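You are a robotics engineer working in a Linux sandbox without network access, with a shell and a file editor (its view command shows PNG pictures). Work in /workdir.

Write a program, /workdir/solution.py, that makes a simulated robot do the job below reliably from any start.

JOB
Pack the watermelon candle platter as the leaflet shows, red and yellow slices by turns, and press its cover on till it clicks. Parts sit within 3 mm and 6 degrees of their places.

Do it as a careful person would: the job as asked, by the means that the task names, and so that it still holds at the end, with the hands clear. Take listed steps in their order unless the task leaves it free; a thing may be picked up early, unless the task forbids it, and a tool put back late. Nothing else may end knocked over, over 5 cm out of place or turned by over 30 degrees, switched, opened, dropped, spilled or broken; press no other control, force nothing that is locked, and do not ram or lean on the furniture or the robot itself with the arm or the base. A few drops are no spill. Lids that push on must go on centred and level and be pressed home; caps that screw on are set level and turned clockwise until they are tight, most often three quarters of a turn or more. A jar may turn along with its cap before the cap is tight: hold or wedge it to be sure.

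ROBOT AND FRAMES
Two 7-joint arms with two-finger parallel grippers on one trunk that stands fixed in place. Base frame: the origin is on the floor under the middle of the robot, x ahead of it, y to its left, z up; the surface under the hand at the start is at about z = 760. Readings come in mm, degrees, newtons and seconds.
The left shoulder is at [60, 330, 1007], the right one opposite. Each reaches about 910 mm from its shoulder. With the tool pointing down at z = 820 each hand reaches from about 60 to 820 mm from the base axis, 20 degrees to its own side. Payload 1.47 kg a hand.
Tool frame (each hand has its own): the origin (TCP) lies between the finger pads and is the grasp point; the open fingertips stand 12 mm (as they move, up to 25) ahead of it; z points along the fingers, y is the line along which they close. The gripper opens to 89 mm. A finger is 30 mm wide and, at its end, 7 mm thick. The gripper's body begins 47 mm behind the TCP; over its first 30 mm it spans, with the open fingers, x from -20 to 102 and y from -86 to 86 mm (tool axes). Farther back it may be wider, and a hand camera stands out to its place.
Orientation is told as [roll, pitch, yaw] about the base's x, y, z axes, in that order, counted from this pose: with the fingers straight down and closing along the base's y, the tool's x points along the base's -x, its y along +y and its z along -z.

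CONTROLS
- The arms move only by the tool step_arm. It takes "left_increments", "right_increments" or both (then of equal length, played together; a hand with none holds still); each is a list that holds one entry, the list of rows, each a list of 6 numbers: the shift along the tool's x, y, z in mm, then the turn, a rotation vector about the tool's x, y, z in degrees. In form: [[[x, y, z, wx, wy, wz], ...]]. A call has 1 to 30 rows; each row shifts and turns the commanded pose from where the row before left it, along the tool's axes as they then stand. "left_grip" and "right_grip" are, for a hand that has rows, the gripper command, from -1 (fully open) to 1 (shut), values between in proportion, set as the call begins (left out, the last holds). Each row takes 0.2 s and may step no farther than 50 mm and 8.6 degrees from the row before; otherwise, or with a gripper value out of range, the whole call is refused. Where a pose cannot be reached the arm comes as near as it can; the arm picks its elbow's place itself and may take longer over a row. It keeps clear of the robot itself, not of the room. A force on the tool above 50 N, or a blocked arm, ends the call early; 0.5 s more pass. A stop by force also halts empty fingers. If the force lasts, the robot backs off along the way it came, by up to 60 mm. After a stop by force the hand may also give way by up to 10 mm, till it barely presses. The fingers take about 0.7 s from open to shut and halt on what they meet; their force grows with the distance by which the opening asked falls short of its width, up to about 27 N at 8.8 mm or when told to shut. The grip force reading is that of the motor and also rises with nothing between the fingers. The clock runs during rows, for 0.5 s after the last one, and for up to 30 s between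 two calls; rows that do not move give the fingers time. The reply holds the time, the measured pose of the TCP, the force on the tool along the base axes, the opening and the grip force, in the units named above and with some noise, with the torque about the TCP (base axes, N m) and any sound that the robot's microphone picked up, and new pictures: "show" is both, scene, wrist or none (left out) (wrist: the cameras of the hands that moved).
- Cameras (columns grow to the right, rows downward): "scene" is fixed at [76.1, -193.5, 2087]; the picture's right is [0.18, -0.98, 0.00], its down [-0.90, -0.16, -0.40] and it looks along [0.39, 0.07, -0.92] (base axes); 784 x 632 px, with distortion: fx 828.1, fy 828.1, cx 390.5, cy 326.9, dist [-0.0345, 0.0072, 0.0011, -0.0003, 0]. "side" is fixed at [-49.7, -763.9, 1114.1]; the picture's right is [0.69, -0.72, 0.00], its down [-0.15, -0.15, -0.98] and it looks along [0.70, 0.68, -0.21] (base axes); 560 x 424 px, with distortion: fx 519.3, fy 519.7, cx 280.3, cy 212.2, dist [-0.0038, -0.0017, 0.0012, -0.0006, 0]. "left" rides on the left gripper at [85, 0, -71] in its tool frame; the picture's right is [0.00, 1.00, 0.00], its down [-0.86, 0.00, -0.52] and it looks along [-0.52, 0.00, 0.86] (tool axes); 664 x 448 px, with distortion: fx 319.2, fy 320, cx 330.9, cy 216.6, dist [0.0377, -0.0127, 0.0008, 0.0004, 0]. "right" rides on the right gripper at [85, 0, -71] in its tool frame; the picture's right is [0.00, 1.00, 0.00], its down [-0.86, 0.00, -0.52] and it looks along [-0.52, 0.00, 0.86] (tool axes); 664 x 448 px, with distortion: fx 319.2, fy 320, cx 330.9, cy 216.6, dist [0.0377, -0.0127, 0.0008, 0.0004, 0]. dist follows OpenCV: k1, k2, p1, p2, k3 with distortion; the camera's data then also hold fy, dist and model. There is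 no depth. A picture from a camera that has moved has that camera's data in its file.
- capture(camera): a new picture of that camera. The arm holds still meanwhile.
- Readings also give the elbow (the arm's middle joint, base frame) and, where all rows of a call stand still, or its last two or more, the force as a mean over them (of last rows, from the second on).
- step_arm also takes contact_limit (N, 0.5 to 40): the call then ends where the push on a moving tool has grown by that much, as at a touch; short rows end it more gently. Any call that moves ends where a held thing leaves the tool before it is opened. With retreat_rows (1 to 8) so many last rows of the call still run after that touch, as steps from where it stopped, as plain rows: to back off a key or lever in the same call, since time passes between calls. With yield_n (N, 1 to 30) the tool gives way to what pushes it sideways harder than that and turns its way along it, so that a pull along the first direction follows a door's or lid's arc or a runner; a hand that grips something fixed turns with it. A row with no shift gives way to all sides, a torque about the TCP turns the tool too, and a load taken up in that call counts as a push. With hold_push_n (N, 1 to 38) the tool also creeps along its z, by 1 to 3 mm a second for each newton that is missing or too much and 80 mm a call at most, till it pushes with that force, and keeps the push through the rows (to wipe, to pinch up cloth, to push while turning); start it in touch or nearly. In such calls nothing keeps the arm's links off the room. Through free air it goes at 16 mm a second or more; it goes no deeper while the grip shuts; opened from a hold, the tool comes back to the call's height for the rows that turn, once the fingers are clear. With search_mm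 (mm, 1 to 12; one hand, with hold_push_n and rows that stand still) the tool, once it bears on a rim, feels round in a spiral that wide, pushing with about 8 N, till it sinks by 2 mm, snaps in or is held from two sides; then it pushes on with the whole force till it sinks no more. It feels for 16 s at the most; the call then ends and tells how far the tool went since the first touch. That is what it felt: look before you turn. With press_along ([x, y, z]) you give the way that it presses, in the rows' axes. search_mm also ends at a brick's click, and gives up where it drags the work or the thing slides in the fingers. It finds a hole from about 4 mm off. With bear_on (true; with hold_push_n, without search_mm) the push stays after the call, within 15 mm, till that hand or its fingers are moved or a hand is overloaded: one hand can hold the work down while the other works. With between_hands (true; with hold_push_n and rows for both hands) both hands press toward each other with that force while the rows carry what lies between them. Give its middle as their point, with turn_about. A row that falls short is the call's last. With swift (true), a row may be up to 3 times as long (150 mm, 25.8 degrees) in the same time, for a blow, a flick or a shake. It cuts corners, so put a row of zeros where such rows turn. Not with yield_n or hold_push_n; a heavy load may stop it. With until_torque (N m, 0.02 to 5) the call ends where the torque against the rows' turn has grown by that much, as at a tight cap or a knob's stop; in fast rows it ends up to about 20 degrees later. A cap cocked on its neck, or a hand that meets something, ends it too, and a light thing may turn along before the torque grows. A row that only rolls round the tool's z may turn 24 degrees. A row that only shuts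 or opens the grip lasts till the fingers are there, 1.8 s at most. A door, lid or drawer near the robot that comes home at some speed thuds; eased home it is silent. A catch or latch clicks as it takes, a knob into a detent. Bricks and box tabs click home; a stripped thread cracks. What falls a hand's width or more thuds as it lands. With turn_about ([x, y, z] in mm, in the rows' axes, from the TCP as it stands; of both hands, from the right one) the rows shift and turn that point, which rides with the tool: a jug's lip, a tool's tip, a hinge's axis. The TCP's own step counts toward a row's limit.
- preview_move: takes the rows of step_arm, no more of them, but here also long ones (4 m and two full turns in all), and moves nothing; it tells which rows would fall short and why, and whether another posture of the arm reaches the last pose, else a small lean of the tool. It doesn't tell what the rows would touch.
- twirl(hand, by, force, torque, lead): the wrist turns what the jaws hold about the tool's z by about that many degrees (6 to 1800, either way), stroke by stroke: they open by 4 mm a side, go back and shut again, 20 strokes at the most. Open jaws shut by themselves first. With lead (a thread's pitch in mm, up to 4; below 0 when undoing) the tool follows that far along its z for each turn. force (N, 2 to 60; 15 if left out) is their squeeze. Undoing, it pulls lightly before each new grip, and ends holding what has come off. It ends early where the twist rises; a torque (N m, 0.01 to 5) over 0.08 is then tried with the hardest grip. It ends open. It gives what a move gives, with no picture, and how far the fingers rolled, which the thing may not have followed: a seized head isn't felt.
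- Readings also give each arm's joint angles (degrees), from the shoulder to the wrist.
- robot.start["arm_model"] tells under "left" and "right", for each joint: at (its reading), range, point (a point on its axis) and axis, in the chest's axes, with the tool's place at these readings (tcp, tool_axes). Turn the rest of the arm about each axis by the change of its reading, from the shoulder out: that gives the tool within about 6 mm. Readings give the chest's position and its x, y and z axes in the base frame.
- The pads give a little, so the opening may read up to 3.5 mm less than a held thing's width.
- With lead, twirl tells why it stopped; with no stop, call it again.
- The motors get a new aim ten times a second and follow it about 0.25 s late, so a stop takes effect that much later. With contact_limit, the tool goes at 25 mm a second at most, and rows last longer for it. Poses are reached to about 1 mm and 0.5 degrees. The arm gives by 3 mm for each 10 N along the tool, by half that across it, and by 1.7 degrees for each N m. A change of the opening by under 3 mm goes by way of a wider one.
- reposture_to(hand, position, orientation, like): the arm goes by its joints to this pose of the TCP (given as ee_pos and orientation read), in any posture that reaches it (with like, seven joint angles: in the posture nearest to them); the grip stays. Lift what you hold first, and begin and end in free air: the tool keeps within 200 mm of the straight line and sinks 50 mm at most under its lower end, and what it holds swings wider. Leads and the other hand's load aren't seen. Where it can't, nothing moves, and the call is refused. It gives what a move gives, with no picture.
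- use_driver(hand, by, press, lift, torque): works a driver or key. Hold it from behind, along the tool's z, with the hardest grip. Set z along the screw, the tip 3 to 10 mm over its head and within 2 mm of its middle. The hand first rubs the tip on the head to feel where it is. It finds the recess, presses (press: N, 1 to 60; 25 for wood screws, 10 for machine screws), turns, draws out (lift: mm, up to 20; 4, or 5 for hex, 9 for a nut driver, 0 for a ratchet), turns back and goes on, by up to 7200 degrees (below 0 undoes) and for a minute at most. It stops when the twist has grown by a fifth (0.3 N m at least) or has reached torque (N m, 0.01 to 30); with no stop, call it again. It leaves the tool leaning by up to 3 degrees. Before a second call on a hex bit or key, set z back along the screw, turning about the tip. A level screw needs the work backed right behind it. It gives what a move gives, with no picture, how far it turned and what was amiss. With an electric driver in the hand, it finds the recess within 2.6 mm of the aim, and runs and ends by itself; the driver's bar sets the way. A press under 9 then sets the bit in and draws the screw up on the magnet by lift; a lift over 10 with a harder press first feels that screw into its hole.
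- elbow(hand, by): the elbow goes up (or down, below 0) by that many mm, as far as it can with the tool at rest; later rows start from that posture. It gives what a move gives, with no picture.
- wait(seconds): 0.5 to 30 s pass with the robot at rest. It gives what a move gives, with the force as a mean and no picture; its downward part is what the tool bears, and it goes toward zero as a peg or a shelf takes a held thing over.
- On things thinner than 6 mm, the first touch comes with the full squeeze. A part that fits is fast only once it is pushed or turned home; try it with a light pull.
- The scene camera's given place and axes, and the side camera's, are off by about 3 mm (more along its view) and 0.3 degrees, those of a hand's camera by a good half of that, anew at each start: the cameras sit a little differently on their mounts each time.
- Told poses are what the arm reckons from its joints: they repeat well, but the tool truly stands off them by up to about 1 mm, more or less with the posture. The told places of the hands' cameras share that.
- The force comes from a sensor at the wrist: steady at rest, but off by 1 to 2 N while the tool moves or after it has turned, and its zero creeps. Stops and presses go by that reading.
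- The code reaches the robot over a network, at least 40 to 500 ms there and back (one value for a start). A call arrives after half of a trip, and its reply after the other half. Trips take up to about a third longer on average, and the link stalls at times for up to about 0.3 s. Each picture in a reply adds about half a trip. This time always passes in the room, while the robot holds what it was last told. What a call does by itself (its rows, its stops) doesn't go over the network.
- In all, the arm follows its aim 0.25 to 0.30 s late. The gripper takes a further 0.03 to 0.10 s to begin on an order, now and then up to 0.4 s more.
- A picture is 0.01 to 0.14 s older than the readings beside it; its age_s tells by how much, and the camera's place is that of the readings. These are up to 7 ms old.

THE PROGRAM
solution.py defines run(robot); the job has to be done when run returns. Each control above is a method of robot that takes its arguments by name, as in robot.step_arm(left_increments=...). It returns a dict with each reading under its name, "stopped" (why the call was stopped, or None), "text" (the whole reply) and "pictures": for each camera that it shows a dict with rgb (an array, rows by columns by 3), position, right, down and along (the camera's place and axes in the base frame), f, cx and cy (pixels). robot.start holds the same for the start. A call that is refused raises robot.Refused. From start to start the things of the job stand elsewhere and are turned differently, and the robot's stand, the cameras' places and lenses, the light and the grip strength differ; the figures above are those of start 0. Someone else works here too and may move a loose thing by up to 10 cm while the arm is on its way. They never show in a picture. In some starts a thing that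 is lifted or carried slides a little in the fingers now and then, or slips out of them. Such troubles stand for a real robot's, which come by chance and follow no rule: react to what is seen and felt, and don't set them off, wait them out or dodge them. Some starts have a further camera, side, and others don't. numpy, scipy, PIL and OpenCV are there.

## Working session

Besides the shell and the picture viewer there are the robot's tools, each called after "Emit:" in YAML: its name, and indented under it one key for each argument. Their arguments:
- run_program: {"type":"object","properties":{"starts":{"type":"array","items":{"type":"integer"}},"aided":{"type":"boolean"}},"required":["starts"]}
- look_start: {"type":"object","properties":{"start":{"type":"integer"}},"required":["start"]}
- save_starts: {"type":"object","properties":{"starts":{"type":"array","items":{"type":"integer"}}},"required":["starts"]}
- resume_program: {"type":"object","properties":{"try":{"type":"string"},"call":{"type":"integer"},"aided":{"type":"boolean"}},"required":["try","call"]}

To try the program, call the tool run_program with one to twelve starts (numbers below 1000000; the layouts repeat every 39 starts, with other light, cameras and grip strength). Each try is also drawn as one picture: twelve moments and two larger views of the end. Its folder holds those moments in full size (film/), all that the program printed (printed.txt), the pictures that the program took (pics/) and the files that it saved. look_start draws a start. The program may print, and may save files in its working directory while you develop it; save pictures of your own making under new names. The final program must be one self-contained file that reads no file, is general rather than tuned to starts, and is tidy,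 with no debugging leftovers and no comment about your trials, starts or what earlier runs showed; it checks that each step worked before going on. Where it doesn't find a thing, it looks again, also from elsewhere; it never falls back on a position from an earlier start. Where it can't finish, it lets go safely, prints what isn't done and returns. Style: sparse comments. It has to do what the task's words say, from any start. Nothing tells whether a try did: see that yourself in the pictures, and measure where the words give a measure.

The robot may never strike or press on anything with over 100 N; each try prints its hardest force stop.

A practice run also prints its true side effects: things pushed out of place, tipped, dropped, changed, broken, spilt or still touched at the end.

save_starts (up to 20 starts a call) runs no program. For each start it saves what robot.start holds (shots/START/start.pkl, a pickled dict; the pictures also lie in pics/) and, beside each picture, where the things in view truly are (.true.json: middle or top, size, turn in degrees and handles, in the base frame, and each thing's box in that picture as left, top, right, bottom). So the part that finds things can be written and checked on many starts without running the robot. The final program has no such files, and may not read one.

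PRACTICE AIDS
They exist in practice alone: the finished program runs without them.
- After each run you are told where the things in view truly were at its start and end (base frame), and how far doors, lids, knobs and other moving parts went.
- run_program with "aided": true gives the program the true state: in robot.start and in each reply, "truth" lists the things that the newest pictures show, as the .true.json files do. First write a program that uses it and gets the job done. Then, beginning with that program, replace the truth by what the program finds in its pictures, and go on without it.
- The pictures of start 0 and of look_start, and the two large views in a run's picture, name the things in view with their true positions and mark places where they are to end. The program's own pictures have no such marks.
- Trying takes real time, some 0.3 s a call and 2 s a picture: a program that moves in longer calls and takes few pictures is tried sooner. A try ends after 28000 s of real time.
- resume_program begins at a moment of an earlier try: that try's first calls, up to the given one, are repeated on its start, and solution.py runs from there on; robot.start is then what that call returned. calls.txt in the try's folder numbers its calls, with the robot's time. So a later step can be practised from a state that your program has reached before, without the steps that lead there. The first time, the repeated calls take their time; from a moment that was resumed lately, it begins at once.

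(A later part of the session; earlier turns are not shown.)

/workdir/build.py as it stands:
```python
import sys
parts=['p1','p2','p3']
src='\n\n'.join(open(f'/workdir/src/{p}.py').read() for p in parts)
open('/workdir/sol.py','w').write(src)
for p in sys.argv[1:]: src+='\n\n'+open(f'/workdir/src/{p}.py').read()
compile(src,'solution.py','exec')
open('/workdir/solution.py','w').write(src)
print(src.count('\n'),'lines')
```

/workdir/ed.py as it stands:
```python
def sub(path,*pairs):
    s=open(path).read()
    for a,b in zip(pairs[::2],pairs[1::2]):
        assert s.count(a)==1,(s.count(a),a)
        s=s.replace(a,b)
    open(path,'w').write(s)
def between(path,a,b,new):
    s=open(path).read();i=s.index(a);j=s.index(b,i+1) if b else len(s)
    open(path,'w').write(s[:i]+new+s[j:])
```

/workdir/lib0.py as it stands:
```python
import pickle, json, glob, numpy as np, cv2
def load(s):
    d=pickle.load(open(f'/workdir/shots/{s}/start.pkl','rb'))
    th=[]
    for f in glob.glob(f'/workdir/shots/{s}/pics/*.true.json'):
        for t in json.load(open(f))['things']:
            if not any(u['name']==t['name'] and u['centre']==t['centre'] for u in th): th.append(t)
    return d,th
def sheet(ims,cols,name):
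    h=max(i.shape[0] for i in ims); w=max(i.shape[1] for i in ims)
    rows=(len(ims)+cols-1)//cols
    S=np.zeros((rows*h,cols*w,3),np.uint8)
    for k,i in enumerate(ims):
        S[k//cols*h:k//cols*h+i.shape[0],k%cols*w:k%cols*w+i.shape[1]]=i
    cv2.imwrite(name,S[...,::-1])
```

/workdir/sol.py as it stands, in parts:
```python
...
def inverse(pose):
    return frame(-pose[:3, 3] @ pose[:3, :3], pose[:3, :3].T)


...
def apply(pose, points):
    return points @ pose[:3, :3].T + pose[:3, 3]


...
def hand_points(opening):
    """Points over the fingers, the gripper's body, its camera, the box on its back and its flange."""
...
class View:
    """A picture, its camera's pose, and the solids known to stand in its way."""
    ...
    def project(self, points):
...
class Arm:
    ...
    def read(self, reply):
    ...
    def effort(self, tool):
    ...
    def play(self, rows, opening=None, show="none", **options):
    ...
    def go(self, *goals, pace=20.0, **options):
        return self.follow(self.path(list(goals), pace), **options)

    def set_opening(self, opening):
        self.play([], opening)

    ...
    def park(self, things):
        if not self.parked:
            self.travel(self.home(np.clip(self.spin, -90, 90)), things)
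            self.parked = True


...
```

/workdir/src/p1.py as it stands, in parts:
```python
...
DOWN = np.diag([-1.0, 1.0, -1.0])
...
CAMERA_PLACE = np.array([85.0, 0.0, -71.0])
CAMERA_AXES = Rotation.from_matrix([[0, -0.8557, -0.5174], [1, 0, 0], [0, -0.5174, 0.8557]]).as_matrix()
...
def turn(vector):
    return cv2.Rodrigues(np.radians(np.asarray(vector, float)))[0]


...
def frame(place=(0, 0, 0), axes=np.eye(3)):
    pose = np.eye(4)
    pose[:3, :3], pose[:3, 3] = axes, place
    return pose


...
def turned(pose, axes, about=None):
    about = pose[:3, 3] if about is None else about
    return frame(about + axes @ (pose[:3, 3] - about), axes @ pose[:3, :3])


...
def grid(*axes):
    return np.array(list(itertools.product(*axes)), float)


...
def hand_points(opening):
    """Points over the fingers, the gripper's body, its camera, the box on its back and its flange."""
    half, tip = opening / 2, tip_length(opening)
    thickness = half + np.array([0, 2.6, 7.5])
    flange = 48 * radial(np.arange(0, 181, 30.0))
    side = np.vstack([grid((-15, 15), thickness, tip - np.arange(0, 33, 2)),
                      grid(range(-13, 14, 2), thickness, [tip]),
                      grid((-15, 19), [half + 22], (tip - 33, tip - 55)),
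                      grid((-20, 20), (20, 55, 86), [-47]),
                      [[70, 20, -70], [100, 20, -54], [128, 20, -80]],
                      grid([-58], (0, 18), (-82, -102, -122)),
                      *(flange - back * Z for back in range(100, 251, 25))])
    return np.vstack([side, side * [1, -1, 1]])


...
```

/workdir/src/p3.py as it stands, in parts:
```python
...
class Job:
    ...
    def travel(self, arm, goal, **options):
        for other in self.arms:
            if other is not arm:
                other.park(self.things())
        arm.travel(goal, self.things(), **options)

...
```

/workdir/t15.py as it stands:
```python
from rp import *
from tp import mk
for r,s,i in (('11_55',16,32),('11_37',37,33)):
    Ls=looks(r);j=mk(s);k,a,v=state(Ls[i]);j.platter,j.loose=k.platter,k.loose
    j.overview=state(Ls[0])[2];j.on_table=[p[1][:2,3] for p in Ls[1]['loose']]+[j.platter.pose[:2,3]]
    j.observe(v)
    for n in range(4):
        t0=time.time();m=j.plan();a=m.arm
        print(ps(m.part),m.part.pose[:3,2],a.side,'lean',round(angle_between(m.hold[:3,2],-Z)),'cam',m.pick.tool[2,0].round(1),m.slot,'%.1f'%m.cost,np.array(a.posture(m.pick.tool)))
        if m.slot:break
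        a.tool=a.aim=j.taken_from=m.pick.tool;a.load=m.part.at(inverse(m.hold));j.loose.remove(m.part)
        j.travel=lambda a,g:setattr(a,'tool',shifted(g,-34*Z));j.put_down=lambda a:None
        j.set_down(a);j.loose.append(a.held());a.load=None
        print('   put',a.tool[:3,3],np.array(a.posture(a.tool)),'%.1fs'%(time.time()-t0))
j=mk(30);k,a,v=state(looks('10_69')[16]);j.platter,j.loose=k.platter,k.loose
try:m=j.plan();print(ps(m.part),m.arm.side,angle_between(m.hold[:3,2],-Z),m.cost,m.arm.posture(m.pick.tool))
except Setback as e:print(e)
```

```bash
cd /workdir && ./lg 14_152 20 98 230 '^   (loose|packed)|^(FREE|SURVEY|INSERT|RELEASE)' | sed 's/stopped in row/ROW/; s/the force on the tool changed by as much as was asked.*//' | grep -vE 'w 88.[0-9] q.*t [0-9.]+ $' | cut -c1-170; python3 rp.py 14_152 6,7,14,15,21,24 1
```

```text
  #20 step l n4 [521.2, -79.4, 840.5] [0.1, 0.0, 131.5] F [0.1, -0.1, -0.2] w 52.0 q [-23.  59.   6.] t 44.1 
LOOK 5 (#21) 0.5s pla [556.3 -48.3 760.1] y-18.7 t0.0 s0.88
PLAN red [491.4 172.  784.3] y77.5 t0.0 s0.97 left lean 0 open 58.0 slot 0 cost 1.1
LOOK 6 (#23) 0.2s pla [556.3 -48.3 760.1] y-18.7 t0.0 s0.00
  #24 step l n6 [491.4, 173.2, 834.9] [0.2, 0.0, 167.7] F [-0.2, 0.2, 0.0] w 58.0 q [-6. 41. 12.] t 51.3 
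LOOK 7 (#24) 0.2s pla [556.3 -48.3 760.1] y-18.7 t0.0 s0.00
  #25 step l n5 [490.8, 172.5, 815.3] [0.1, 0.0, 167.7] F [-0.8, -0.4, 1.8] w 58.0 q [-8. 38. 14.] t 53.5 ["ROW 5 (left hand): 
SETBACK the left hand met something beside the red slice
  #26 step l n1 [490.9, 172.6, 815.2] [0.1, 0.0, 167.7] F [0.0, 0.0, 0.0] w 63.9 q [-8. 38. 14.] t 54.6 
  #27 step l n4 [491.0, 173.0, 844.9] [0.1, 0.1, 167.8] F [-0.1, 0.1, -0.2] w 63.9 q [-5. 43. 12.] t 56.1 
LOOK 8 (#31) 0.5s pla [556.3 -48.3 760.1] y-18.7 t0.0 s0.81
PLAN red [569.  146.8 785.6] y168.2 t0.0 s0.74 left lean 0 open 58.0 slot 0 cost 1.2
LOOK 9 (#33) 0.1s pla [556.3 -48.3 760.1] y-18.7 t0.0 s0.82
  #34 step l n6 [568.7, 147.6, 835.1] [-0.1, 0.0, -101.6] F [0.7, -0.3, 0.4] w 58.0 q [-18.  49. 110.] t 68.2 
LOOK 10 (#34) 0.1s pla [556.3 -48.3 760.1] y-18.7 t0.0 s0.86
  #35 step l n5 [569.4, 147.8, 811.0] [-0.1, 0.0, -101.6] F [-0.2, 0.1, 0.0] w 58.0 q [-19.  46. 111.] t 70.1 
  #36 step l n2 [570.0, 147.1, 807.5] [-0.1, 0.0, -101.6] F [0.4, 0.0, 0.1] w 58.0 q [-20.  46. 111.] t 71.2 
  #37 step l n1 [569.7, 147.3, 807.3] [0.0, 0.0, -101.9] F [0.1, -0.1, 0.1] w 43.9 q [-20.  46. 111.] t 72.5 
  #38 step l n4 [569.5, 147.1, 829.7] [0.0, 0.0, -101.9] F [0.0, 0.0, -0.8] w 43.9 q [-18.  48. 110.] t 74.0 
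  #40 step l n28 [600.9, -63.0, 862.3] [0.1, 0.1, 71.2] F [0.6, -0.3, -0.3] w 43.9 q [-46.  77. -53.] t 80.5 
LOAD red slice shift [-0.   0.   0.1] turn [-0.   0.  -0.2] s0.99
LOOK 11 (#40) 0.2s pla [556.9 -47.6 760.6] y-18.7 t0.0 s0.91
  #41 step l n2 [600.7, -63.4, 853.2] [0.0, 0.1, 71.3] F [0.6, -0.4, -0.2] w 43.9 q [-48.  77. -52.] t 82.0 
  #42 step l n6 [601.1, -62.0, 827.3] [-0.1, -0.4, 70.8] F [-0.2, 0.0, -0.5] w 43.9 q [-49.  74. -52.] t 83.8 
  #43 step l n4 [600.9, -62.4, 825.3] [0.0, 0.1, 70.8] F [0.2, -0.1, -0.6] w 43.9 q [-49.  74. -52.] t 85.4 
LOAD red slice shift [ 0.1  0.  -0.1] turn [ 0. -0.  0.] s0.99
LOOK 12 (#43) 0.2s pla [556.8 -47.6 760.6] y-18.5 t0.0 s0.89
  #44 step l n9 [600.8, -62.9, 813.3] [-0.1, 0.1, 71.3] F [-1.0, 0.4, 2.7] w 43.9 q [-49.  72. -51.] t 88.2 
  #45 step l n1 [601.3, -62.2, 811.3] [-0.1, 0.1, 71.3] F [0.0, 0.0, 0.1] w 52.0 q [-49.  72. -51.] t 89.3 
  #46 step l n4 [600.9, -62.3, 841.5] [-0.1, 0.1, 71.3] F [0.3, 0.3, -0.1] w 52.0 q [-47.  75. -52.] t 90.8 
LOOK 13 (#47) 0.3s pla [556.9 -47.6 760.7] y-18.6 t0.1 s0.91
PLAN red [490.5 173.4 785. ] y77.7 t0.0 s0.96 right lean 0 open 58.0 slot 2 cost 1.2
LOOK 14 (#51) 0.1s pla [556.9 -47.6 760.7] y-18.6 t0.1 s0.00
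  #52 step r n7 [491.2, 174.3, 835.1] [-0.1, -0.1, 168.3] F [1.6, -2.6, 0.0] w 58.0 q [-12.  63.  67.] t 104.6 
LOOK 15 (#52) 0.1s pla [556.9 -47.6 760.7] y-18.6 t0.1 s0.00
  #53 step r n5 [491.5, 174.3, 814.2] [-0.2, -0.1, 168.3] F [0.1, -0.4, 0.7] w 58.0 q [-12.  60.  67.] t 106.8 ["ROW 5 (right hand): 
SETBACK the right hand met something beside the red slice
  #54 step r n1 [491.4, 174.3, 814.1] [-0.2, -0.1, 168.3] F [0.1, 0.0, 0.0] w 63.9 q [-12.  61.  68.] t 108.2 
  #55 step r n4 [491.3, 174.1, 843.6] [-0.2, -0.1, 168.3] F [-0.1, 0.0, -0.2] w 63.9 q [-12.  64.  67.] t 109.7 
LOOK 16 (#59) 0.5s pla [556.9 -47.6 760.7] y-18.6 t0.1 s0.81
PLAN red [490.9 173.8 784.7] y78.3 t0.0 s0.77 right lean 0 open 58.0 slot 2 cost 2.4
LOOK 17 (#62) 0.1s pla [556.9 -47.6 760.7] y-18.6 t0.1 s0.00
  #63 step r n7 [489.8, 174.0, 834.4] [-0.2, -0.2, -11.6] F [-1.4, 2.4, -0.2] w 58.0 q [  -0.   62. -119.] t 128.7 
LOOK 18 (#63) 0.1s pla [556.9 -47.6 760.7] y-18.6 t0.1 s0.00
  #64 step r n5 [490.7, 173.5, 814.2] [-0.2, -0.2, -12.1] F [0.1, -0.1, 0.2] w 58.0 q [  -0.   60. -118.] t 130.9 ["ROW 5 (right hand): 
SETBACK the right hand met something beside the red slice
  #65 step r n1 [491.1, 174.0, 814.4] [-0.2, -0.2, -12.1] F [0.0, -0.2, 0.0] w 63.9 q [  -0.   60. -118.] t 132.0 
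  #66 step r n4 [491.0, 173.9, 844.2] [-0.2, -0.2, -12.1] F [0.1, -0.2, -0.2] w 63.9 q [  -1.   64. -118.] t 133.5 
LOOK 19 (#70) 0.5s pla [556.9 -47.6 760.7] y-18.6 t0.1 s0.81
PLAN red [491.2 173.5 784.3] y77.8 t0.0 s0.76 right lean 15 open 58.0 slot 2 cost 2.5
LOOK 20 (#72) 0.1s pla [556.9 -47.6 760.7] y-18.6 t0.1 s0.00
  #73 step r n6 [478.9, 176.0, 835.0] [0.0, 14.8, 168.3] F [1.0, -2.8, 0.3] w 58.0 q [-36.  56.  86.] t 148.1 
LOOK 21 (#73) 0.1s pla [556.9 -47.6 760.7] y-18.6 t0.1 s0.00
  #74 step r n5 [484.7, 176.1, 814.1] [-0.2, 15.2, 168.3] F [-0.7, -0.9, 3.2] w 58.0 q [-37.  54.  86.] t 150.0 
  #75 step r n2 [485.0, 176.4, 814.0] [-0.3, 15.2, 168.3] F [0.5, -0.1, 1.2] w 58.0 q [-37.  53.  86.] t 151.4 ["ROW 2 (right hand): 
SETBACK the right hand met something beside the red slice
  #76 step r n1 [484.3, 175.6, 813.8] [0.2, 15.0, 168.4] F [0.0, 0.2, 0.0] w 63.9 q [-36.  54.  86.] t 152.5 
  #77 step r n4 [482.6, 175.6, 843.3] [0.2, 15.0, 168.4] F [0.0, 0.0, -0.3] w 63.9 q [-35.  57.  85.] t 153.9 
LOOK 22 (#81) 0.5s pla [556.9 -47.6 760.7] y-18.6 t0.1 s0.81
PLAN red [491.  173.9 784.7] y78.3 t0.0 s0.76 left lean 15 open 58.0 slot 2 cost 2.9
LOOK 23 (#83) 0.1s pla [556.9 -47.6 760.7] y-18.6 t0.1 s0.00
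  #84 step l n6 [478.3, 176.2, 835.9] [0.1, 15.1, 168.0] F [-1.3, 0.9, -0.5] w 58.0 q [-2. 18. 11.] t 166.9 
LOOK 24 (#84) 0.1s pla [556.9 -47.6 760.7] y-18.6 t0.1 s0.00
  #85 step l n5 [483.0, 175.1, 813.3] [-0.4, 15.2, 167.4] F [0.1, 0.0, 0.4] w 58.0 q [17. 15. -3.] t 169.1 ["ROW 5 (left hand): 
SETBACK the left hand met something beside the red slice
  #86 step l n1 [484.0, 174.6, 813.2] [-0.4, 15.1, 167.4] F [0.0, -0.2, 0.0] w 63.9 q [17. 15. -4.] t 170.2 
  #87 step l n4 [481.4, 175.0, 843.2] [0.0, 15.1, 167.5] F [0.0, 0.2, -0.1] w 63.9 q [-4. 20. 12.] t 171.7 
LOOK 25 (#91) 0.5s pla [556.9 -47.6 760.7] y-18.6 t0.1 s0.81
PLAN red [490.2 173.3 784.7] y77.8 t0.0 s0.76 right lean 30 open 58.0 slot 2 cost 4.4
LOOK 26 (#93) 0.1s pla [556.9 -47.6 760.7] y-18.6 t0.1 s0.00
  #94 step r n6 [471.6, 177.4, 840.8] [0.0, 30.0, 168.3] F [-0.2, -0.2, 0.0] w 58.0 q [-60.  59. 105.] t 185.2 
LOOK 27 (#94) 0.1s pla [556.9 -47.6 760.7] y-18.6 t0.1 s0.00
  #95 step r n5 [482.8, 175.5, 819.7] [0.1, 30.0, 168.3] F [-0.3, -0.1, -0.1] w 58.0 q [-61.  57. 105.] t 187.1 
  #96 step r n2 [485.2, 174.6, 815.9] [0.1, 30.0, 168.3] F [0.0, -0.3, 0.0] w 58.0 q [-62.  57. 105.] t 188.2 
  #97 step r n1 [484.8, 174.9, 816.3] [0.1, 30.0, 168.3] F [-0.1, -0.2, 0.4] w 43.9 q [-62.  57. 105.] t 189.5 
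  #98 step r n4 [486.2, 174.9, 838.8] [0.1, 30.0, 168.3] F [0.0, 0.1, -0.7] w 43.9 q [-60.  59. 103.] t 190.9 
```

View /workdir/v/a.png

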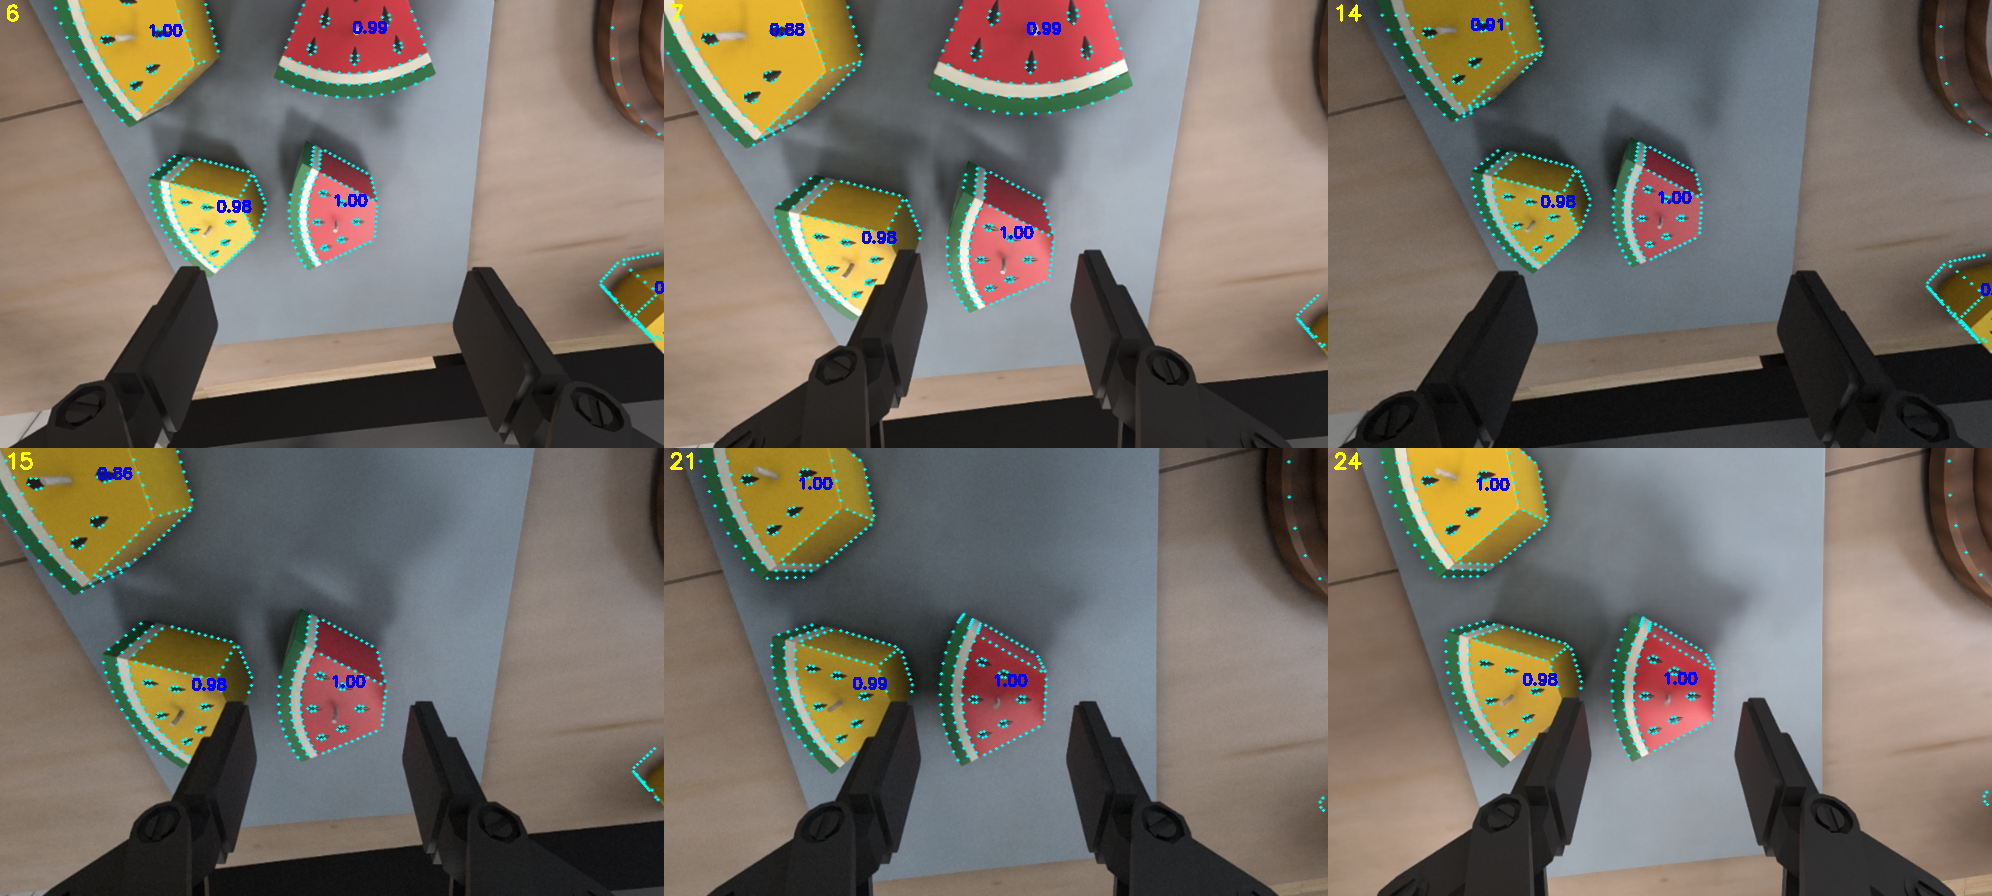

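```bash
cd /workdir && cat src/x1.py; ls runs | tr '\n' ' ' | cut -c1-900
```

```text
def run(robot):
    f=open('log.txt','w',buffering=1)
    np.set_printoptions(precision=1,suppress=True,linewidth=200)
    l=Arm(robot,'left');l.park([])
    a=Arm(robot,'right');g=a.upright(np.array([520.,-100,930]),20);a.travel(g,[])
    cmd=a.tool.copy()
    def st(rows,tag):
        nonlocal cmd
        for r in rows: cmd=cmd@frame(r[:3],turn(r[3:]))
        a.read(robot.step_arm(right_increments=[rows]))
        e=inverse(cmd)@a.tool
        print(tag,e[:3,3],turn_vector(e[:3,:3]),a.reply['right_joint angles'],file=f)
    for s in (1,-1):
        for i in range(7): st([[.3*s,0,0,0,0,0]],'x%+d'%s)
    for s in (1,-1):
        for i in range(4): st([[0,0,0,.12*s,0,0]],'r%+d'%s)
    for k,dx in enumerate((0,0,.6,.6)):
        st([[dx,0,-16,0,0,0]],'up ')
        for i in range(4): st([[0,0,2,0,0,0]]*2,'dn ')
003_start0 004_start21 005_start21 006_start21 007_start0 008_start0 009_start1 009_start16 009_start2 009_start4 010_start37 010_start4 010_start42 010_start45 010_start55 010_start56 010_start62 010_start69 010_start71 010_start77 011_start108 011_start37 011_start55 011_start63 011_start69 011_start76 011_start81 011_start94 012_start115 012_start133 012_start44 012_start46 012_start47 012_start48 012_start49 012_start50 012_start51 012_start52 012_start53 012_start55 013_start132 013_start135 013_start136 013_start137 013_start139 013_start142 013_start143 013_start144 013_start145 013_start146 013_start148 013_start150 014_start151 014_start152 014_start153 014_start154 014_start155 014_start160 014_start162 014_start172 014_start173 014_start178 014_start183 014_start186 
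```

```bash
cd /workdir && cat > src/x2.py <<'E'
import pickle
def run(robot):
    l,r=Arm(robot,'left'),Arm(robot,'right')
    r.park([])
    P=np.array([480.,90,1000])
    l.travel(frame(P,turn(-90*Z)@DOWN),[],opening=58)
    out=[]
    best=None
    for roll in range(0,360,30):
        cam=turn(roll*Y)@np.array([[1,0,0],[0,0,1],[0,-1,0.]])
        axes=cam@CAMERA_AXES.T
        tool=frame(P-10*Z-200*Y-axes@CAMERA_PLACE,axes)
        e=r.effort(tool)
        if best is None or e<best[0]: best=(e,tool)
    print(best[0])
    r.travel(best[1],[],show='wrist')
    def shot():
        r.play([],show='wrist');p=r.reply['pictures']['right'];l.read(r.reply)
        out.append((p,r.tool@r.camera,l.tool,l.opening))
    shot()
    l.set_opening(44);shot()
    l.go(turned(l.aim,turn(70*Z)));shot()
    pickle.dump(out,open('f.pkl','wb'))
E
python3 build.py x2
```

```text
1519 lines
```

Emit:
run_program:
  starts: [0]
  aided: true

```text
start 0: the program ran to its end; ended at 34 s after 12 calls; force stops 0; side effects: none; picture: runs/015_start0/film.png
truly, at the start (base frame, mm): round gift platter middle [644.0, -106.0, 772.0], turned -95.0 degrees; round white candle middle [499.0, -327.0, 796.0], turned 131.0 degrees; red slice candle middle [489.0, 122.0, 785.0], turned 95.0 degrees; yellow slice candle middle [442.0, 12.0, 781.0], turned -26.0 degrees; red slice candle middle [735.0, 34.0, 783.0], turned 89.0 degrees; yellow slice candle middle [615.0, 133.0, 785.0], turned 15.0 degrees; red slice candle middle [549.0, 30.0, 785.0], turned -80.0 degrees; yellow slice candle middle [699.0, 156.0, 785.0], turned -59.0 degrees; clear platter cover middle [656.0, -343.0, 813.0], turned -117.0 degrees; slice candle board middle [592.0, 104.0, 764.0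], turned -89.0 degrees; platter cover board middle [605.0, -361.0, 764.0], turned -93.0 degrees
truly, at the end (base frame, mm): round gift platter middle [644.0, -106.0, 772.0], turned -95.0 degrees; round white candle middle [499.0, -327.0, 796.0], turned 131.0 degrees; red slice candle middle [489.0, 122.0, 785.0], turned 95.0 degrees; yellow slice candle middle [442.0, 12.0, 781.0], turned -26.0 degrees; red slice candle middle [735.0, 34.0, 783.0], turned 89.0 degrees; yellow slice candle middle [615.0, 133.0, 785.0], turned 15.0 degrees; red slice candle middle [549.0, 30.0, 785.0], turned -80.0 degrees; yellow slice candle middle [699.0, 156.0, 785.0], turned -59.0 degrees; clear platter cover middle [656.0, -343.0, 813.0], turned -117.0 degrees; slice candle board middle [592.0, 104.0, 764.0], turned -89.0 degrees; craft stick middle [770.0, 335.0, 761.0], turned -92.0 degrees
2.4867226079105325
```

```bash
cd /workdir && python3 build.py dev && cat > t20.py <<'E'
from sol import *
import pickle
o=pickle.load(open('runs/015_start0/f.pkl','rb'))
ims=[]
for k,(p,cam,tool,op) in enumerate(o):
    v=View(p,cam)
    K=6
    c=v.project(apply(tool,np.array([0,0,-5.]))).astype(int)
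    x0,y0=c[0]-100,c[1]-65
    im=cv2.warpAffine(p['rgb'],np.array([[K,0,-K*x0],[0,K,-K*y0]],float),(200*K,130*K),flags=cv2.INTER_CUBIC)
    im=(255*(im/255.)**.6).astype(np.uint8)
    for q in v.project(apply(tool,hand_points(op))):
        cv2.circle(im,tuple(((q-[x0,y0])*K).astype(int)),2,(255,0,0),-1)
    ims.append(im);print(apply(inverse(tool),v.eye),op)
cv2.imwrite('v/a.png',np.vstack([ims[0],ims[2]])[...,::-1])
E
python3 t20.py
```

```text
1574 lines
[-201.9613548     5.0967936    11.67805844] 58.1
[-201.9613548     5.0967936    11.67805844] 44.1
[ -74.1535381  -187.47251634   10.12098921] 44.1
```

View /workdir/v/a.png

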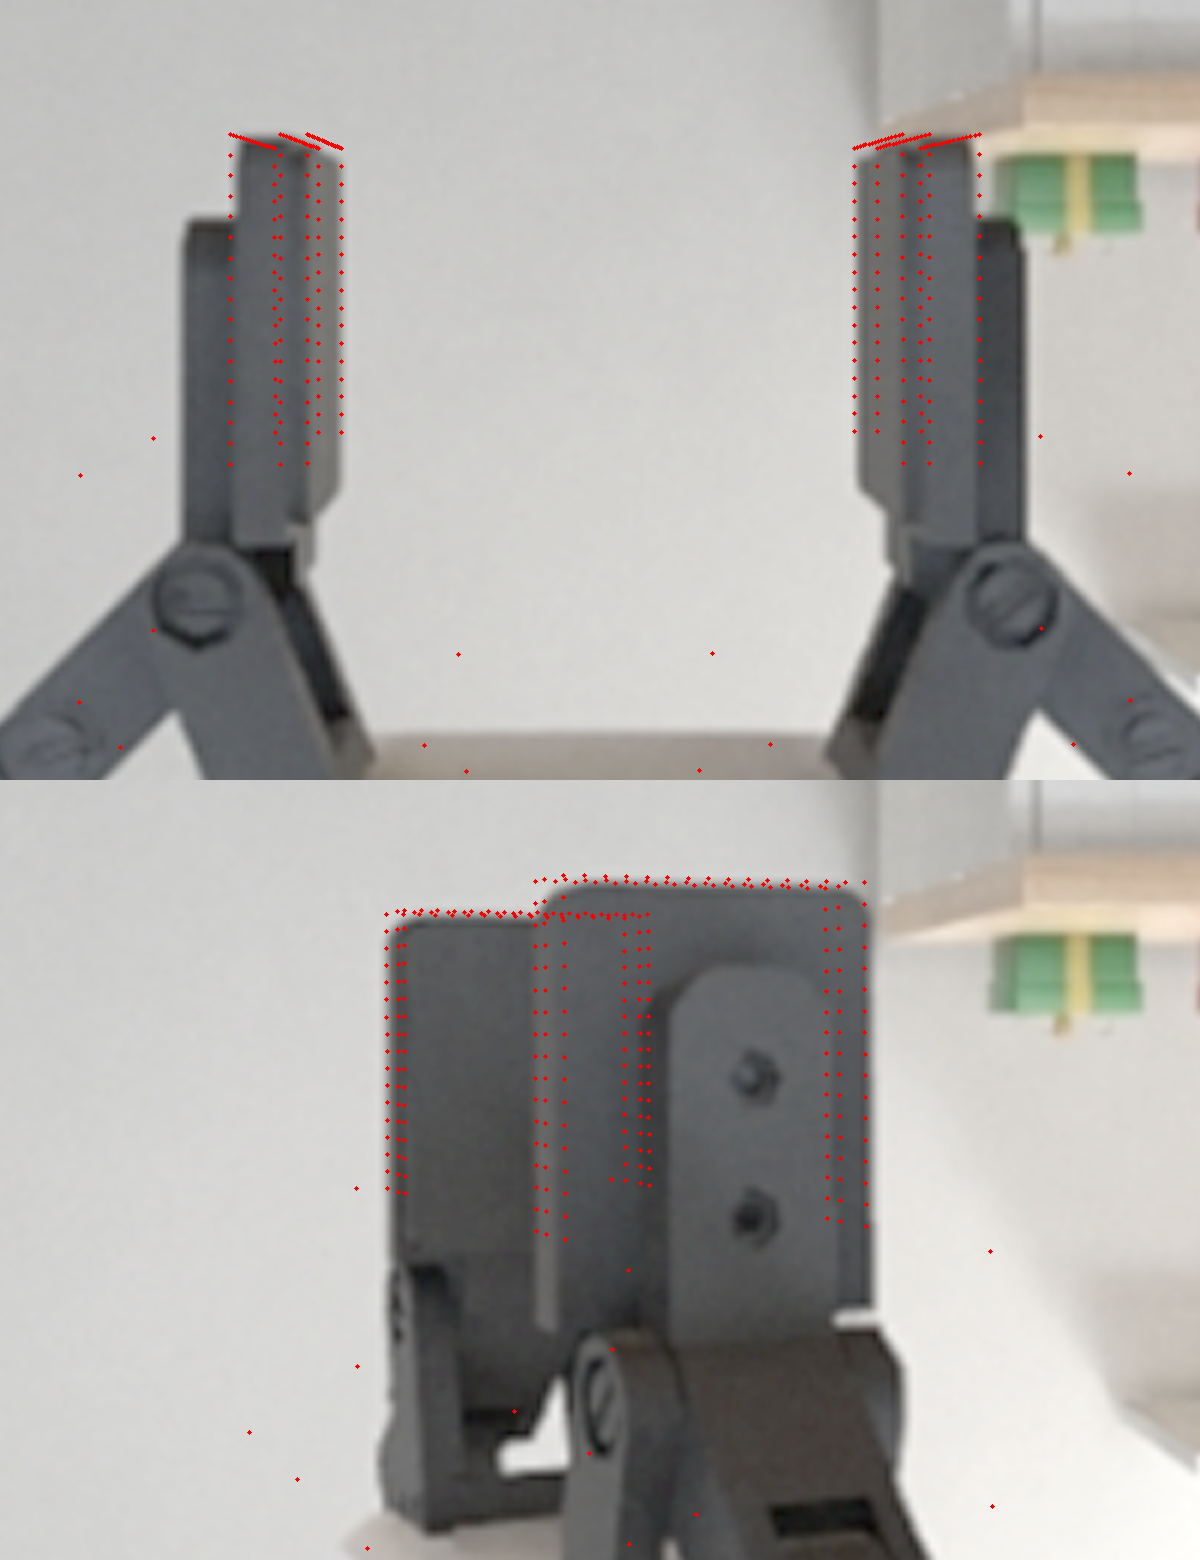

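```bash
cd /workdir && export OMP_NUM_THREADS=1 OPENBLAS_NUM_THREADS=1 && cat tp.py | head -50; cat > e1.py <<'E'
from ed import *
sub('src/p1.py',
'''                      grid(range(-13, 14, 2), thickness, [tip]),
''','''                      grid(range(-13, 14, 2), thickness, [tip]),
                      grid(np.linspace(-7.5, 7.5, 5), [half + 14.5], tip - np.arange(8, 33, 4)),
''',
'''"""Points over the fingers, the gripper's body, its camera, the box on its back and its flange."""''',
'''"""Points over the fingers and their ribs, the gripper's body, its camera, its back and its flange."""''')
E
python3 e1.py && python3 build.py dev && time python3 tp.py 'range(39)' | cut -c1-170; python3 t15.py | tail -8 | cut -c1-200
```

```text
import sys,time
from sol import *
from lib0 import load
class R: Refused=KeyError
def mk(s):
    d,th=load(s);r=R();r.start=d;Arm.calibrate=lambda *a:None;j=Job(r)
    for t in th:
        n=t['name']
        if n in('red slice candle','yellow slice candle'): j.loose.append(j.kinds[n[0]=='y'].at(frame(t['centre'],turn(t['yaw']*Z))))
        if n=='round white candle': j.loose.append(Candle().at(frame(t['centre'],turn(t['yaw']*Z)@turn(t['tilt']*X))))
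        if n=='clear platter cover': j.loose.append(Cover().at(frame(t['centre']+44.3*Z)))
        if n=='round gift platter': j.platter.pose=frame([*t['centre'][:2],760],turn(t['yaw']*Z))
    return j
if __name__=='__main__':
  for s in eval(sys.argv[1]):
    j=mk(s);o='';t0=time.time()
    for k in range(8):
        try:m=j.plan()
        except Setback as e: o+=str(e);break
        slot=m.slot if m.slot is not None else j.free_slots(m.part)[0]
        o+=' %s%s%d:%.1f'%(m.part.name[0],m.arm.side[0].upper(),round(angle_between(m.hold[:3,2],-Z)),m.cost)
        P=m.arm.route(m.pick.tool@frame(-60*Z),j.things());rows=np.array(m.arm.rows(P))
        assert np.linalg.norm(rows[:,:3],axis=1).max()<50 and np.linalg.norm(rows[:,3:],axis=1).max()<8.6
        j.loose.remove(m.part);j.platter.packed[slot]=m.part.at(m.part.seat(slot))
    print(s,o,'%.1fs'%(time.time()-t0))
1575 lines
0  rR0:1.2 rR0:1.2 rL15:2.3 yR0:1.1 yL0:1.5 yL30:3.5 wR0:1.0 cR0:1.1 0.9s
1  rL0:1.2 rL0:1.1 rR0:1.0 yL0:1.0 yL0:1.0 yR0:0.9 wR0:1.5 cR0:0.8 0.9s
2  rL0:1.0 rL0:1.0 rL0:1.3 yR0:1.0 yL0:1.0 yL0:1.1 wR0:0.9 cR0:1.0 0.8s
3  rL0:1.2 rL0:1.6 rL0:2.2 yL0:1.1 yL30:3.6 yL0:1.3 wL0:1.2 cR0:2.1 1.3s
4  rL0:2.2 rL30:4.0 rL30:3.9 yL30:3.9 yL30:4.1 yR30:4.5 wR0:1.1 cR0:1.5 1.7s
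5  rL0:0.9 rL0:1.0 rL0:1.0 yL0:1.1 yL0:1.1 yL0:1.0 wR0:1.0 cR0:1.1 1.0s
6  rR0:1.8 rR15:3.3 rR15:3.5 yR0:2.0 yL30:3.8 yL30:4.0 wR0:1.0 cR0:1.2 1.3s
7  rR0:1.0 rR0:1.2 rR0:1.0 yL0:1.0 yL0:1.2 yR0:1.0 wR0:0.9 cR0:0.9 0.9s
8  rL0:1.8 rL0:1.2 rL0:1.1 yR0:1.3 yL0:1.1 yL0:1.1 wR0:1.0 cR0:1.0 0.8s
9  rL0:1.1 rR0:1.3 rR0:1.9 yL0:1.2 yR0:1.4 yR0:1.2 wR0:0.9 cR0:1.0 1.2s
10  rL0:1.0 rR0:1.0 rR0:1.2 yL0:1.1 yR0:0.9 yR0:1.1 wR0:0.9 cR0:0.9 0.8s
11  rR0:1.2 rL0:1.9 rR0:1.6 yL0:1.9 yL0:1.4 yR0:1.4 wR0:1.0 cR0:1.1 1.1s
12  rL0:0.9 rL0:1.1 rL0:1.1 yL0:1.0 yL0:1.2 yL0:1.2 wR0:1.0 cR0:1.1 0.8s
13  rR0:1.0 rL0:1.2 rR0:1.1 yR0:1.0 yL0:1.2 yR0:1.1 wR0:0.9 cR0:0.9 0.9s
14  rL0:1.5 rL0:1.1 rL0:1.3 yL0:1.1 yL0:1.1 yL0:1.4 wR0:1.6 cR0:2.0 0.7s
15  rL0:1.0 rL0:1.1 rL0:1.2 yL0:1.0 yL0:1.0 yL0:1.2 wR0:0.9 cR0:1.0 0.8s
16  rL0:1.0 rL0:1.0 rL0:1.1 yL0:1.1 yL0:1.1 yR0:1.2 wR90:29.8 cR0:1.0 1.1s
17  rL0:1.1 rL0:1.3 rR15:2.4 yL0:1.2 yR0:2.2 yL30:4.4 wR0:1.0 cR0:1.1 1.5s
18  rL0:1.2 rL0:1.1 rL0:1.2 yL0:1.0 yR0:1.1 yL0:1.2 wR0:1.0 cR0:1.1 0.8s
19  rL0:1.0 rL0:1.2 rR0:1.1 yL0:1.1 yR0:1.0 yL0:1.1 wR0:0.9 cR0:0.9 0.8s
20  rL0:1.1 rL0:1.2 rL0:1.3 yL0:1.1 yL0:1.1 yR0:1.2 wR0:0.9 cR0:1.0 1.0s
21  rL0:0.8 rL0:1.1 rL0:1.3 yL0:1.0 yL0:0.9 yL0:1.0 wR0:0.8 cR0:0.9 0.7s
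22  rL0:1.1 rL0:1.1 rR0:1.1 yL0:1.1 yR0:0.9 yL0:1.1 wR0:0.9 cR0:0.9 0.8s
23  rL0:1.7 rR0:2.4 rR0:2.1 yL0:1.2 yR0:1.3 yR30:4.2 wR0:1.0 cR0:1.1 1.0s
24  rL0:1.1 rL0:1.2 rL0:1.3 yL0:1.1 yL0:1.8 yL0:1.2 wL0:1.2 cR25:3.0 0.9s
25  rL0:1.5 rL0:1.2 rL0:2.0 yL0:1.1 yR0:1.3 yL0:1.4 wR0:1.0 cR0:1.1 1.6s
26  rL0:1.0 rL0:1.0 rL0:1.0 yL0:1.0 yL0:1.0 yL0:1.1 wR0:0.9 cR0:0.9 0.8s
27  rL0:1.4 rL0:1.1 rL0:1.2 yL0:1.1 yL0:1.1 yL0:1.8 wL0:1.2 cR0:1.8 0.8s
28  rR0:1.2 rL0:1.5 rR0:1.3 yR0:1.1 yL0:1.3 yR0:1.5 wR0:0.9 cR0:1.0 1.4s
29  rL0:1.1 rL0:1.2 rL15:2.7 yL0:1.2 yL0:1.3 yR0:1.8 wR0:1.6 cR0:2.0 0.9s
30  rL0:2.1 rL30:4.2 rL30:4.0 yR30:3.9 yL30:4.8 yL30:3.9 wR0:1.5 cR0:1.9 1.7s
31  rL0:1.1 rL0:1.2 rL0:1.2 yL0:1.2 yL0:1.0 yL0:1.2 wR0:0.9 cR0:1.0 0.8s
32  rL0:1.1 rL0:1.5 rL0:1.2 yL0:1.0 yL0:1.1 yL0:1.4 wL0:1.2 cR25:3.0 0.9s
33  rR0:1.3 rL0:1.3 rR0:1.2 yL0:1.1 yR0:1.2 yL0:1.3 wR0:0.9 cR0:1.0 1.3s
34  rL0:1.0 rL0:1.0 rL0:1.1 yL0:1.0 yL0:0.9 yL0:1.2 wR0:1.0 cR0:1.0 1.0s
35  rL0:1.1 rL0:1.6 rL0:1.2 yR0:1.0 yL0:1.0 yL0:1.1 wR0:0.9 cR0:1.0 0.9s
36  rL0:1.1 rR0:1.2 rL0:1.2 yL0:1.0 yR0:1.3 yL0:1.2 wR0:0.9 cR0:1.0 0.8s
37  rL0:1.1 rR0:1.5 rL15:2.5 yL0:1.1 yR0:1.3 yL0:1.4 wR90:29.5 cR0:1.1 1.2s
38  rL0:1.1 rL0:1.8 rL15:2.4 yL0:1.3 yL0:1.8 yR30:4.1 wL0:1.3 cR25:3.1 1.6s
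   put [375.53 -25.81 808.78] [462.74 153.7   78.03] 0.5s
whi [362. -18. 787.] y-120.0 t0.0 s0.00 [-0. -0.  1.] left lean 0 cam -0.0 white candle 0.9 [389.31 -10.96  38.83]
whi [ 437.6 -339.   777.8] y179.5 t89.0 s1.00 [-1.    0.01  0.02] right lean 90 cam -0.0 None 29.6 [308.44   0.8   31.41]
   put [ 452.  -180.   794.6] [345.46 -80.96  32.09] 9.8s
whi [ 452. -180.  778.] y-150.0 t90.0 s0.00 [-0.5   0.87  0.  ] right lean 53 cam -0.6 None 21.7 [352.4   33.72  49.41]
   put [ 444.19 -118.47  808.78] [ 406.75 -153.43   67.74] 0.5s
whi [ 452. -132.  787.] y30.0 t0.0 s0.00 [ 0. -0.  1.] right lean 0 cam 0.0 white candle 1.0 [368.21   3.19  37.59]
red [809.6  83.7 776.1] y148.6 t0.2 s0.79 right 54.99999999999999 23.31314265799453 (np.float64(625.8149806136354), 103.87792925900952, 28.482893664664587)
real	0m40.961s
user	0m40.693s
sys	0m0.074s
```

View /workdir/runs/014_start151/film.png

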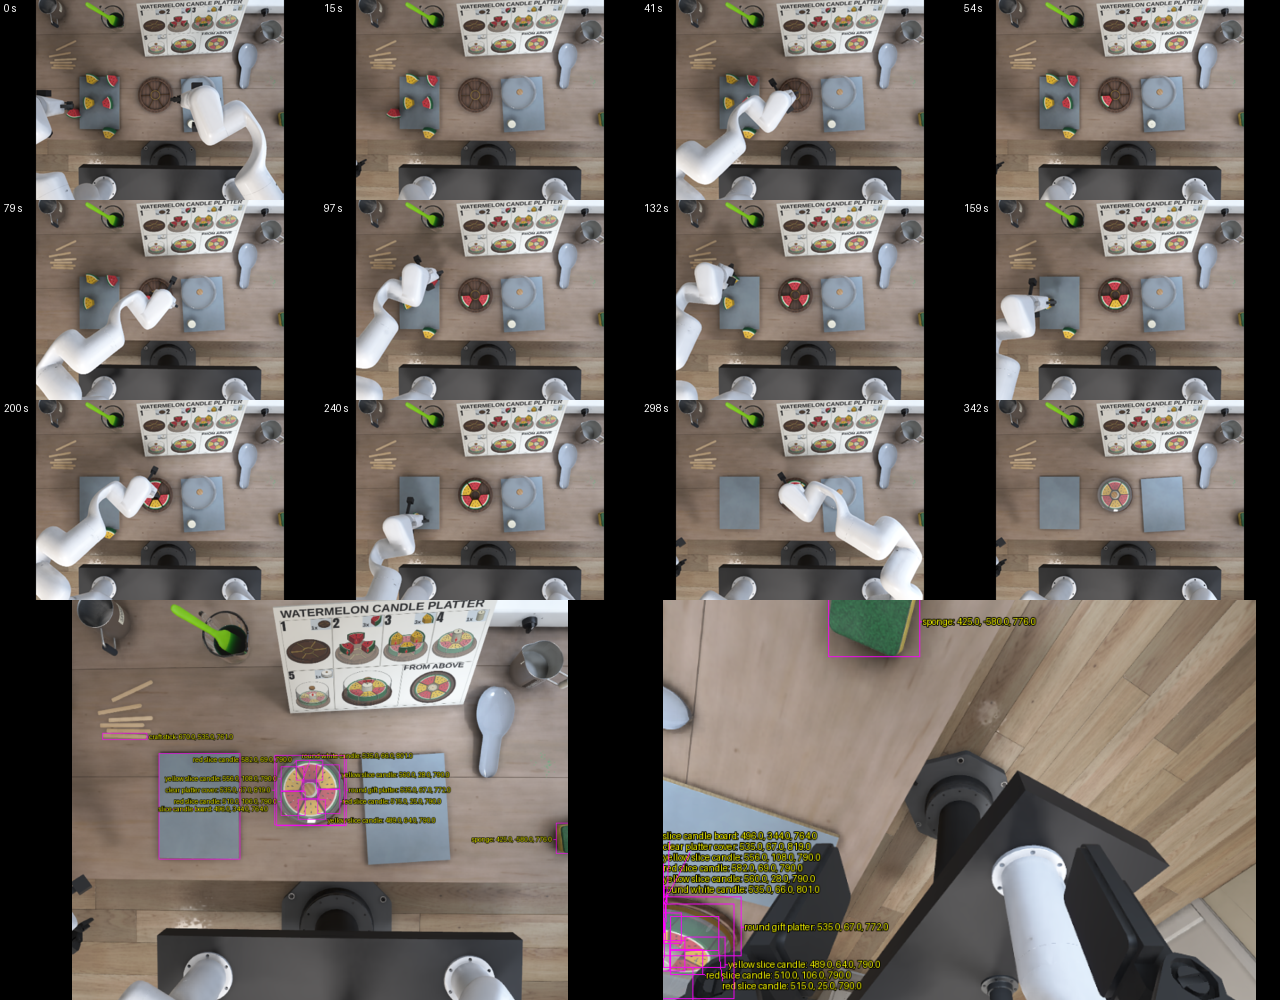

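```bash
cd /workdir && ls v | head -50 | tr '\n' ' '; ls shots | tr '\n' ' '; python3 -c "
import json,glob
for f in sorted(glob.glob('shots/0/pics/*.true.json'))[:4]:
    t=json.load(open(f))
    t=t if isinstance(t,list) else t.get('things',t)
    print(f,[x for x in t if 'platter' in x['name'] and 'board' not in x['name']])
" | cut -c1-900
```

```text
1.txt a.png b.png hov.png l.txt 0 1 10 11 12 13 14 15 16 17 18 19 2 20 21 22 23 24 25 26 27 28 29 3 30 31 32 33 34 35 36 37 38 39 4 5 6 7 8 9 shots/0/pics/000_left.true.json [{'name': 'round gift platter', 'centre': [644.0, -106.0, 772.0], 'size': [170.0, 170.0, 24.0], 'yaw': -95.0, 'tilt': 0, 'foot_top_z': [760.0, 784.0], 'box': [70, 222, 214, 324]}, {'name': 'clear platter cover', 'centre': [656.0, -343.0, 813.0], 'size': [159.0, 159.0, 89.0], 'yaw': -117.0, 'tilt': 0, 'foot_top_z': [769.0, 858.0], 'box': [-17, 254, 32, 361]}]
shots/0/pics/000_right.true.json [{'name': 'round gift platter', 'centre': [644.0, -106.0, 772.0], 'size': [170.0, 170.0, 24.0], 'yaw': -95.0, 'tilt': 0, 'foot_top_z': [760.0, 784.0], 'box': [328, 226, 454, 326]}, {'name': 'clear platter cover', 'centre': [656.0, -343.0, 813.0], 'size': [159.0, 159.0, 89.0], 'yaw': -117.0, 'tilt': 0, 'foot_top_z': [769.0, 858.0], 'box': [133, 240, 277, 368]}]
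shots/0/pics/000_scene.true.json [{'name': 'round gift platter', 'centre': [644.0, -106.0, 772.0], 'size': [170.0, 170.0, 24.0], 'yaw': -95.0, 'tilt': 0, 'foot_top_z': [760.0, 784.0], 'box': [350, 281, 431, 370]}, {'name': 'clear platter cover', 'centre': [656.0, -343.0, 813.0], 'size': [159.0, 159.0, 89.0], 'yaw': -117.0, 'tilt': 0, 'foot_top_z': [769.0, 858.0], 'box': [489, 283, 589, 370]}]
shots/0/pics/000_side.true.json [{'name': 'round gift platter', 'centre': [644.0, -106.0, 772.0], 'size': [170.0, 170.0, 24.0], 'yaw': -95.0, 'tilt': 0, 'foot_top_z': [760.0, 784.0], 'box': [240, 260, 328, 299]}, {'name': 'clear platter cover', 'centre': [656.0, -343.0, 813.0], 'size': [159.0, 159.0, 89.0], 'yaw': -117.0, 'tilt': 0, 'foot_top_z': [769.0, 858.0], 'box': [344, 258, 446, 333]}]
```

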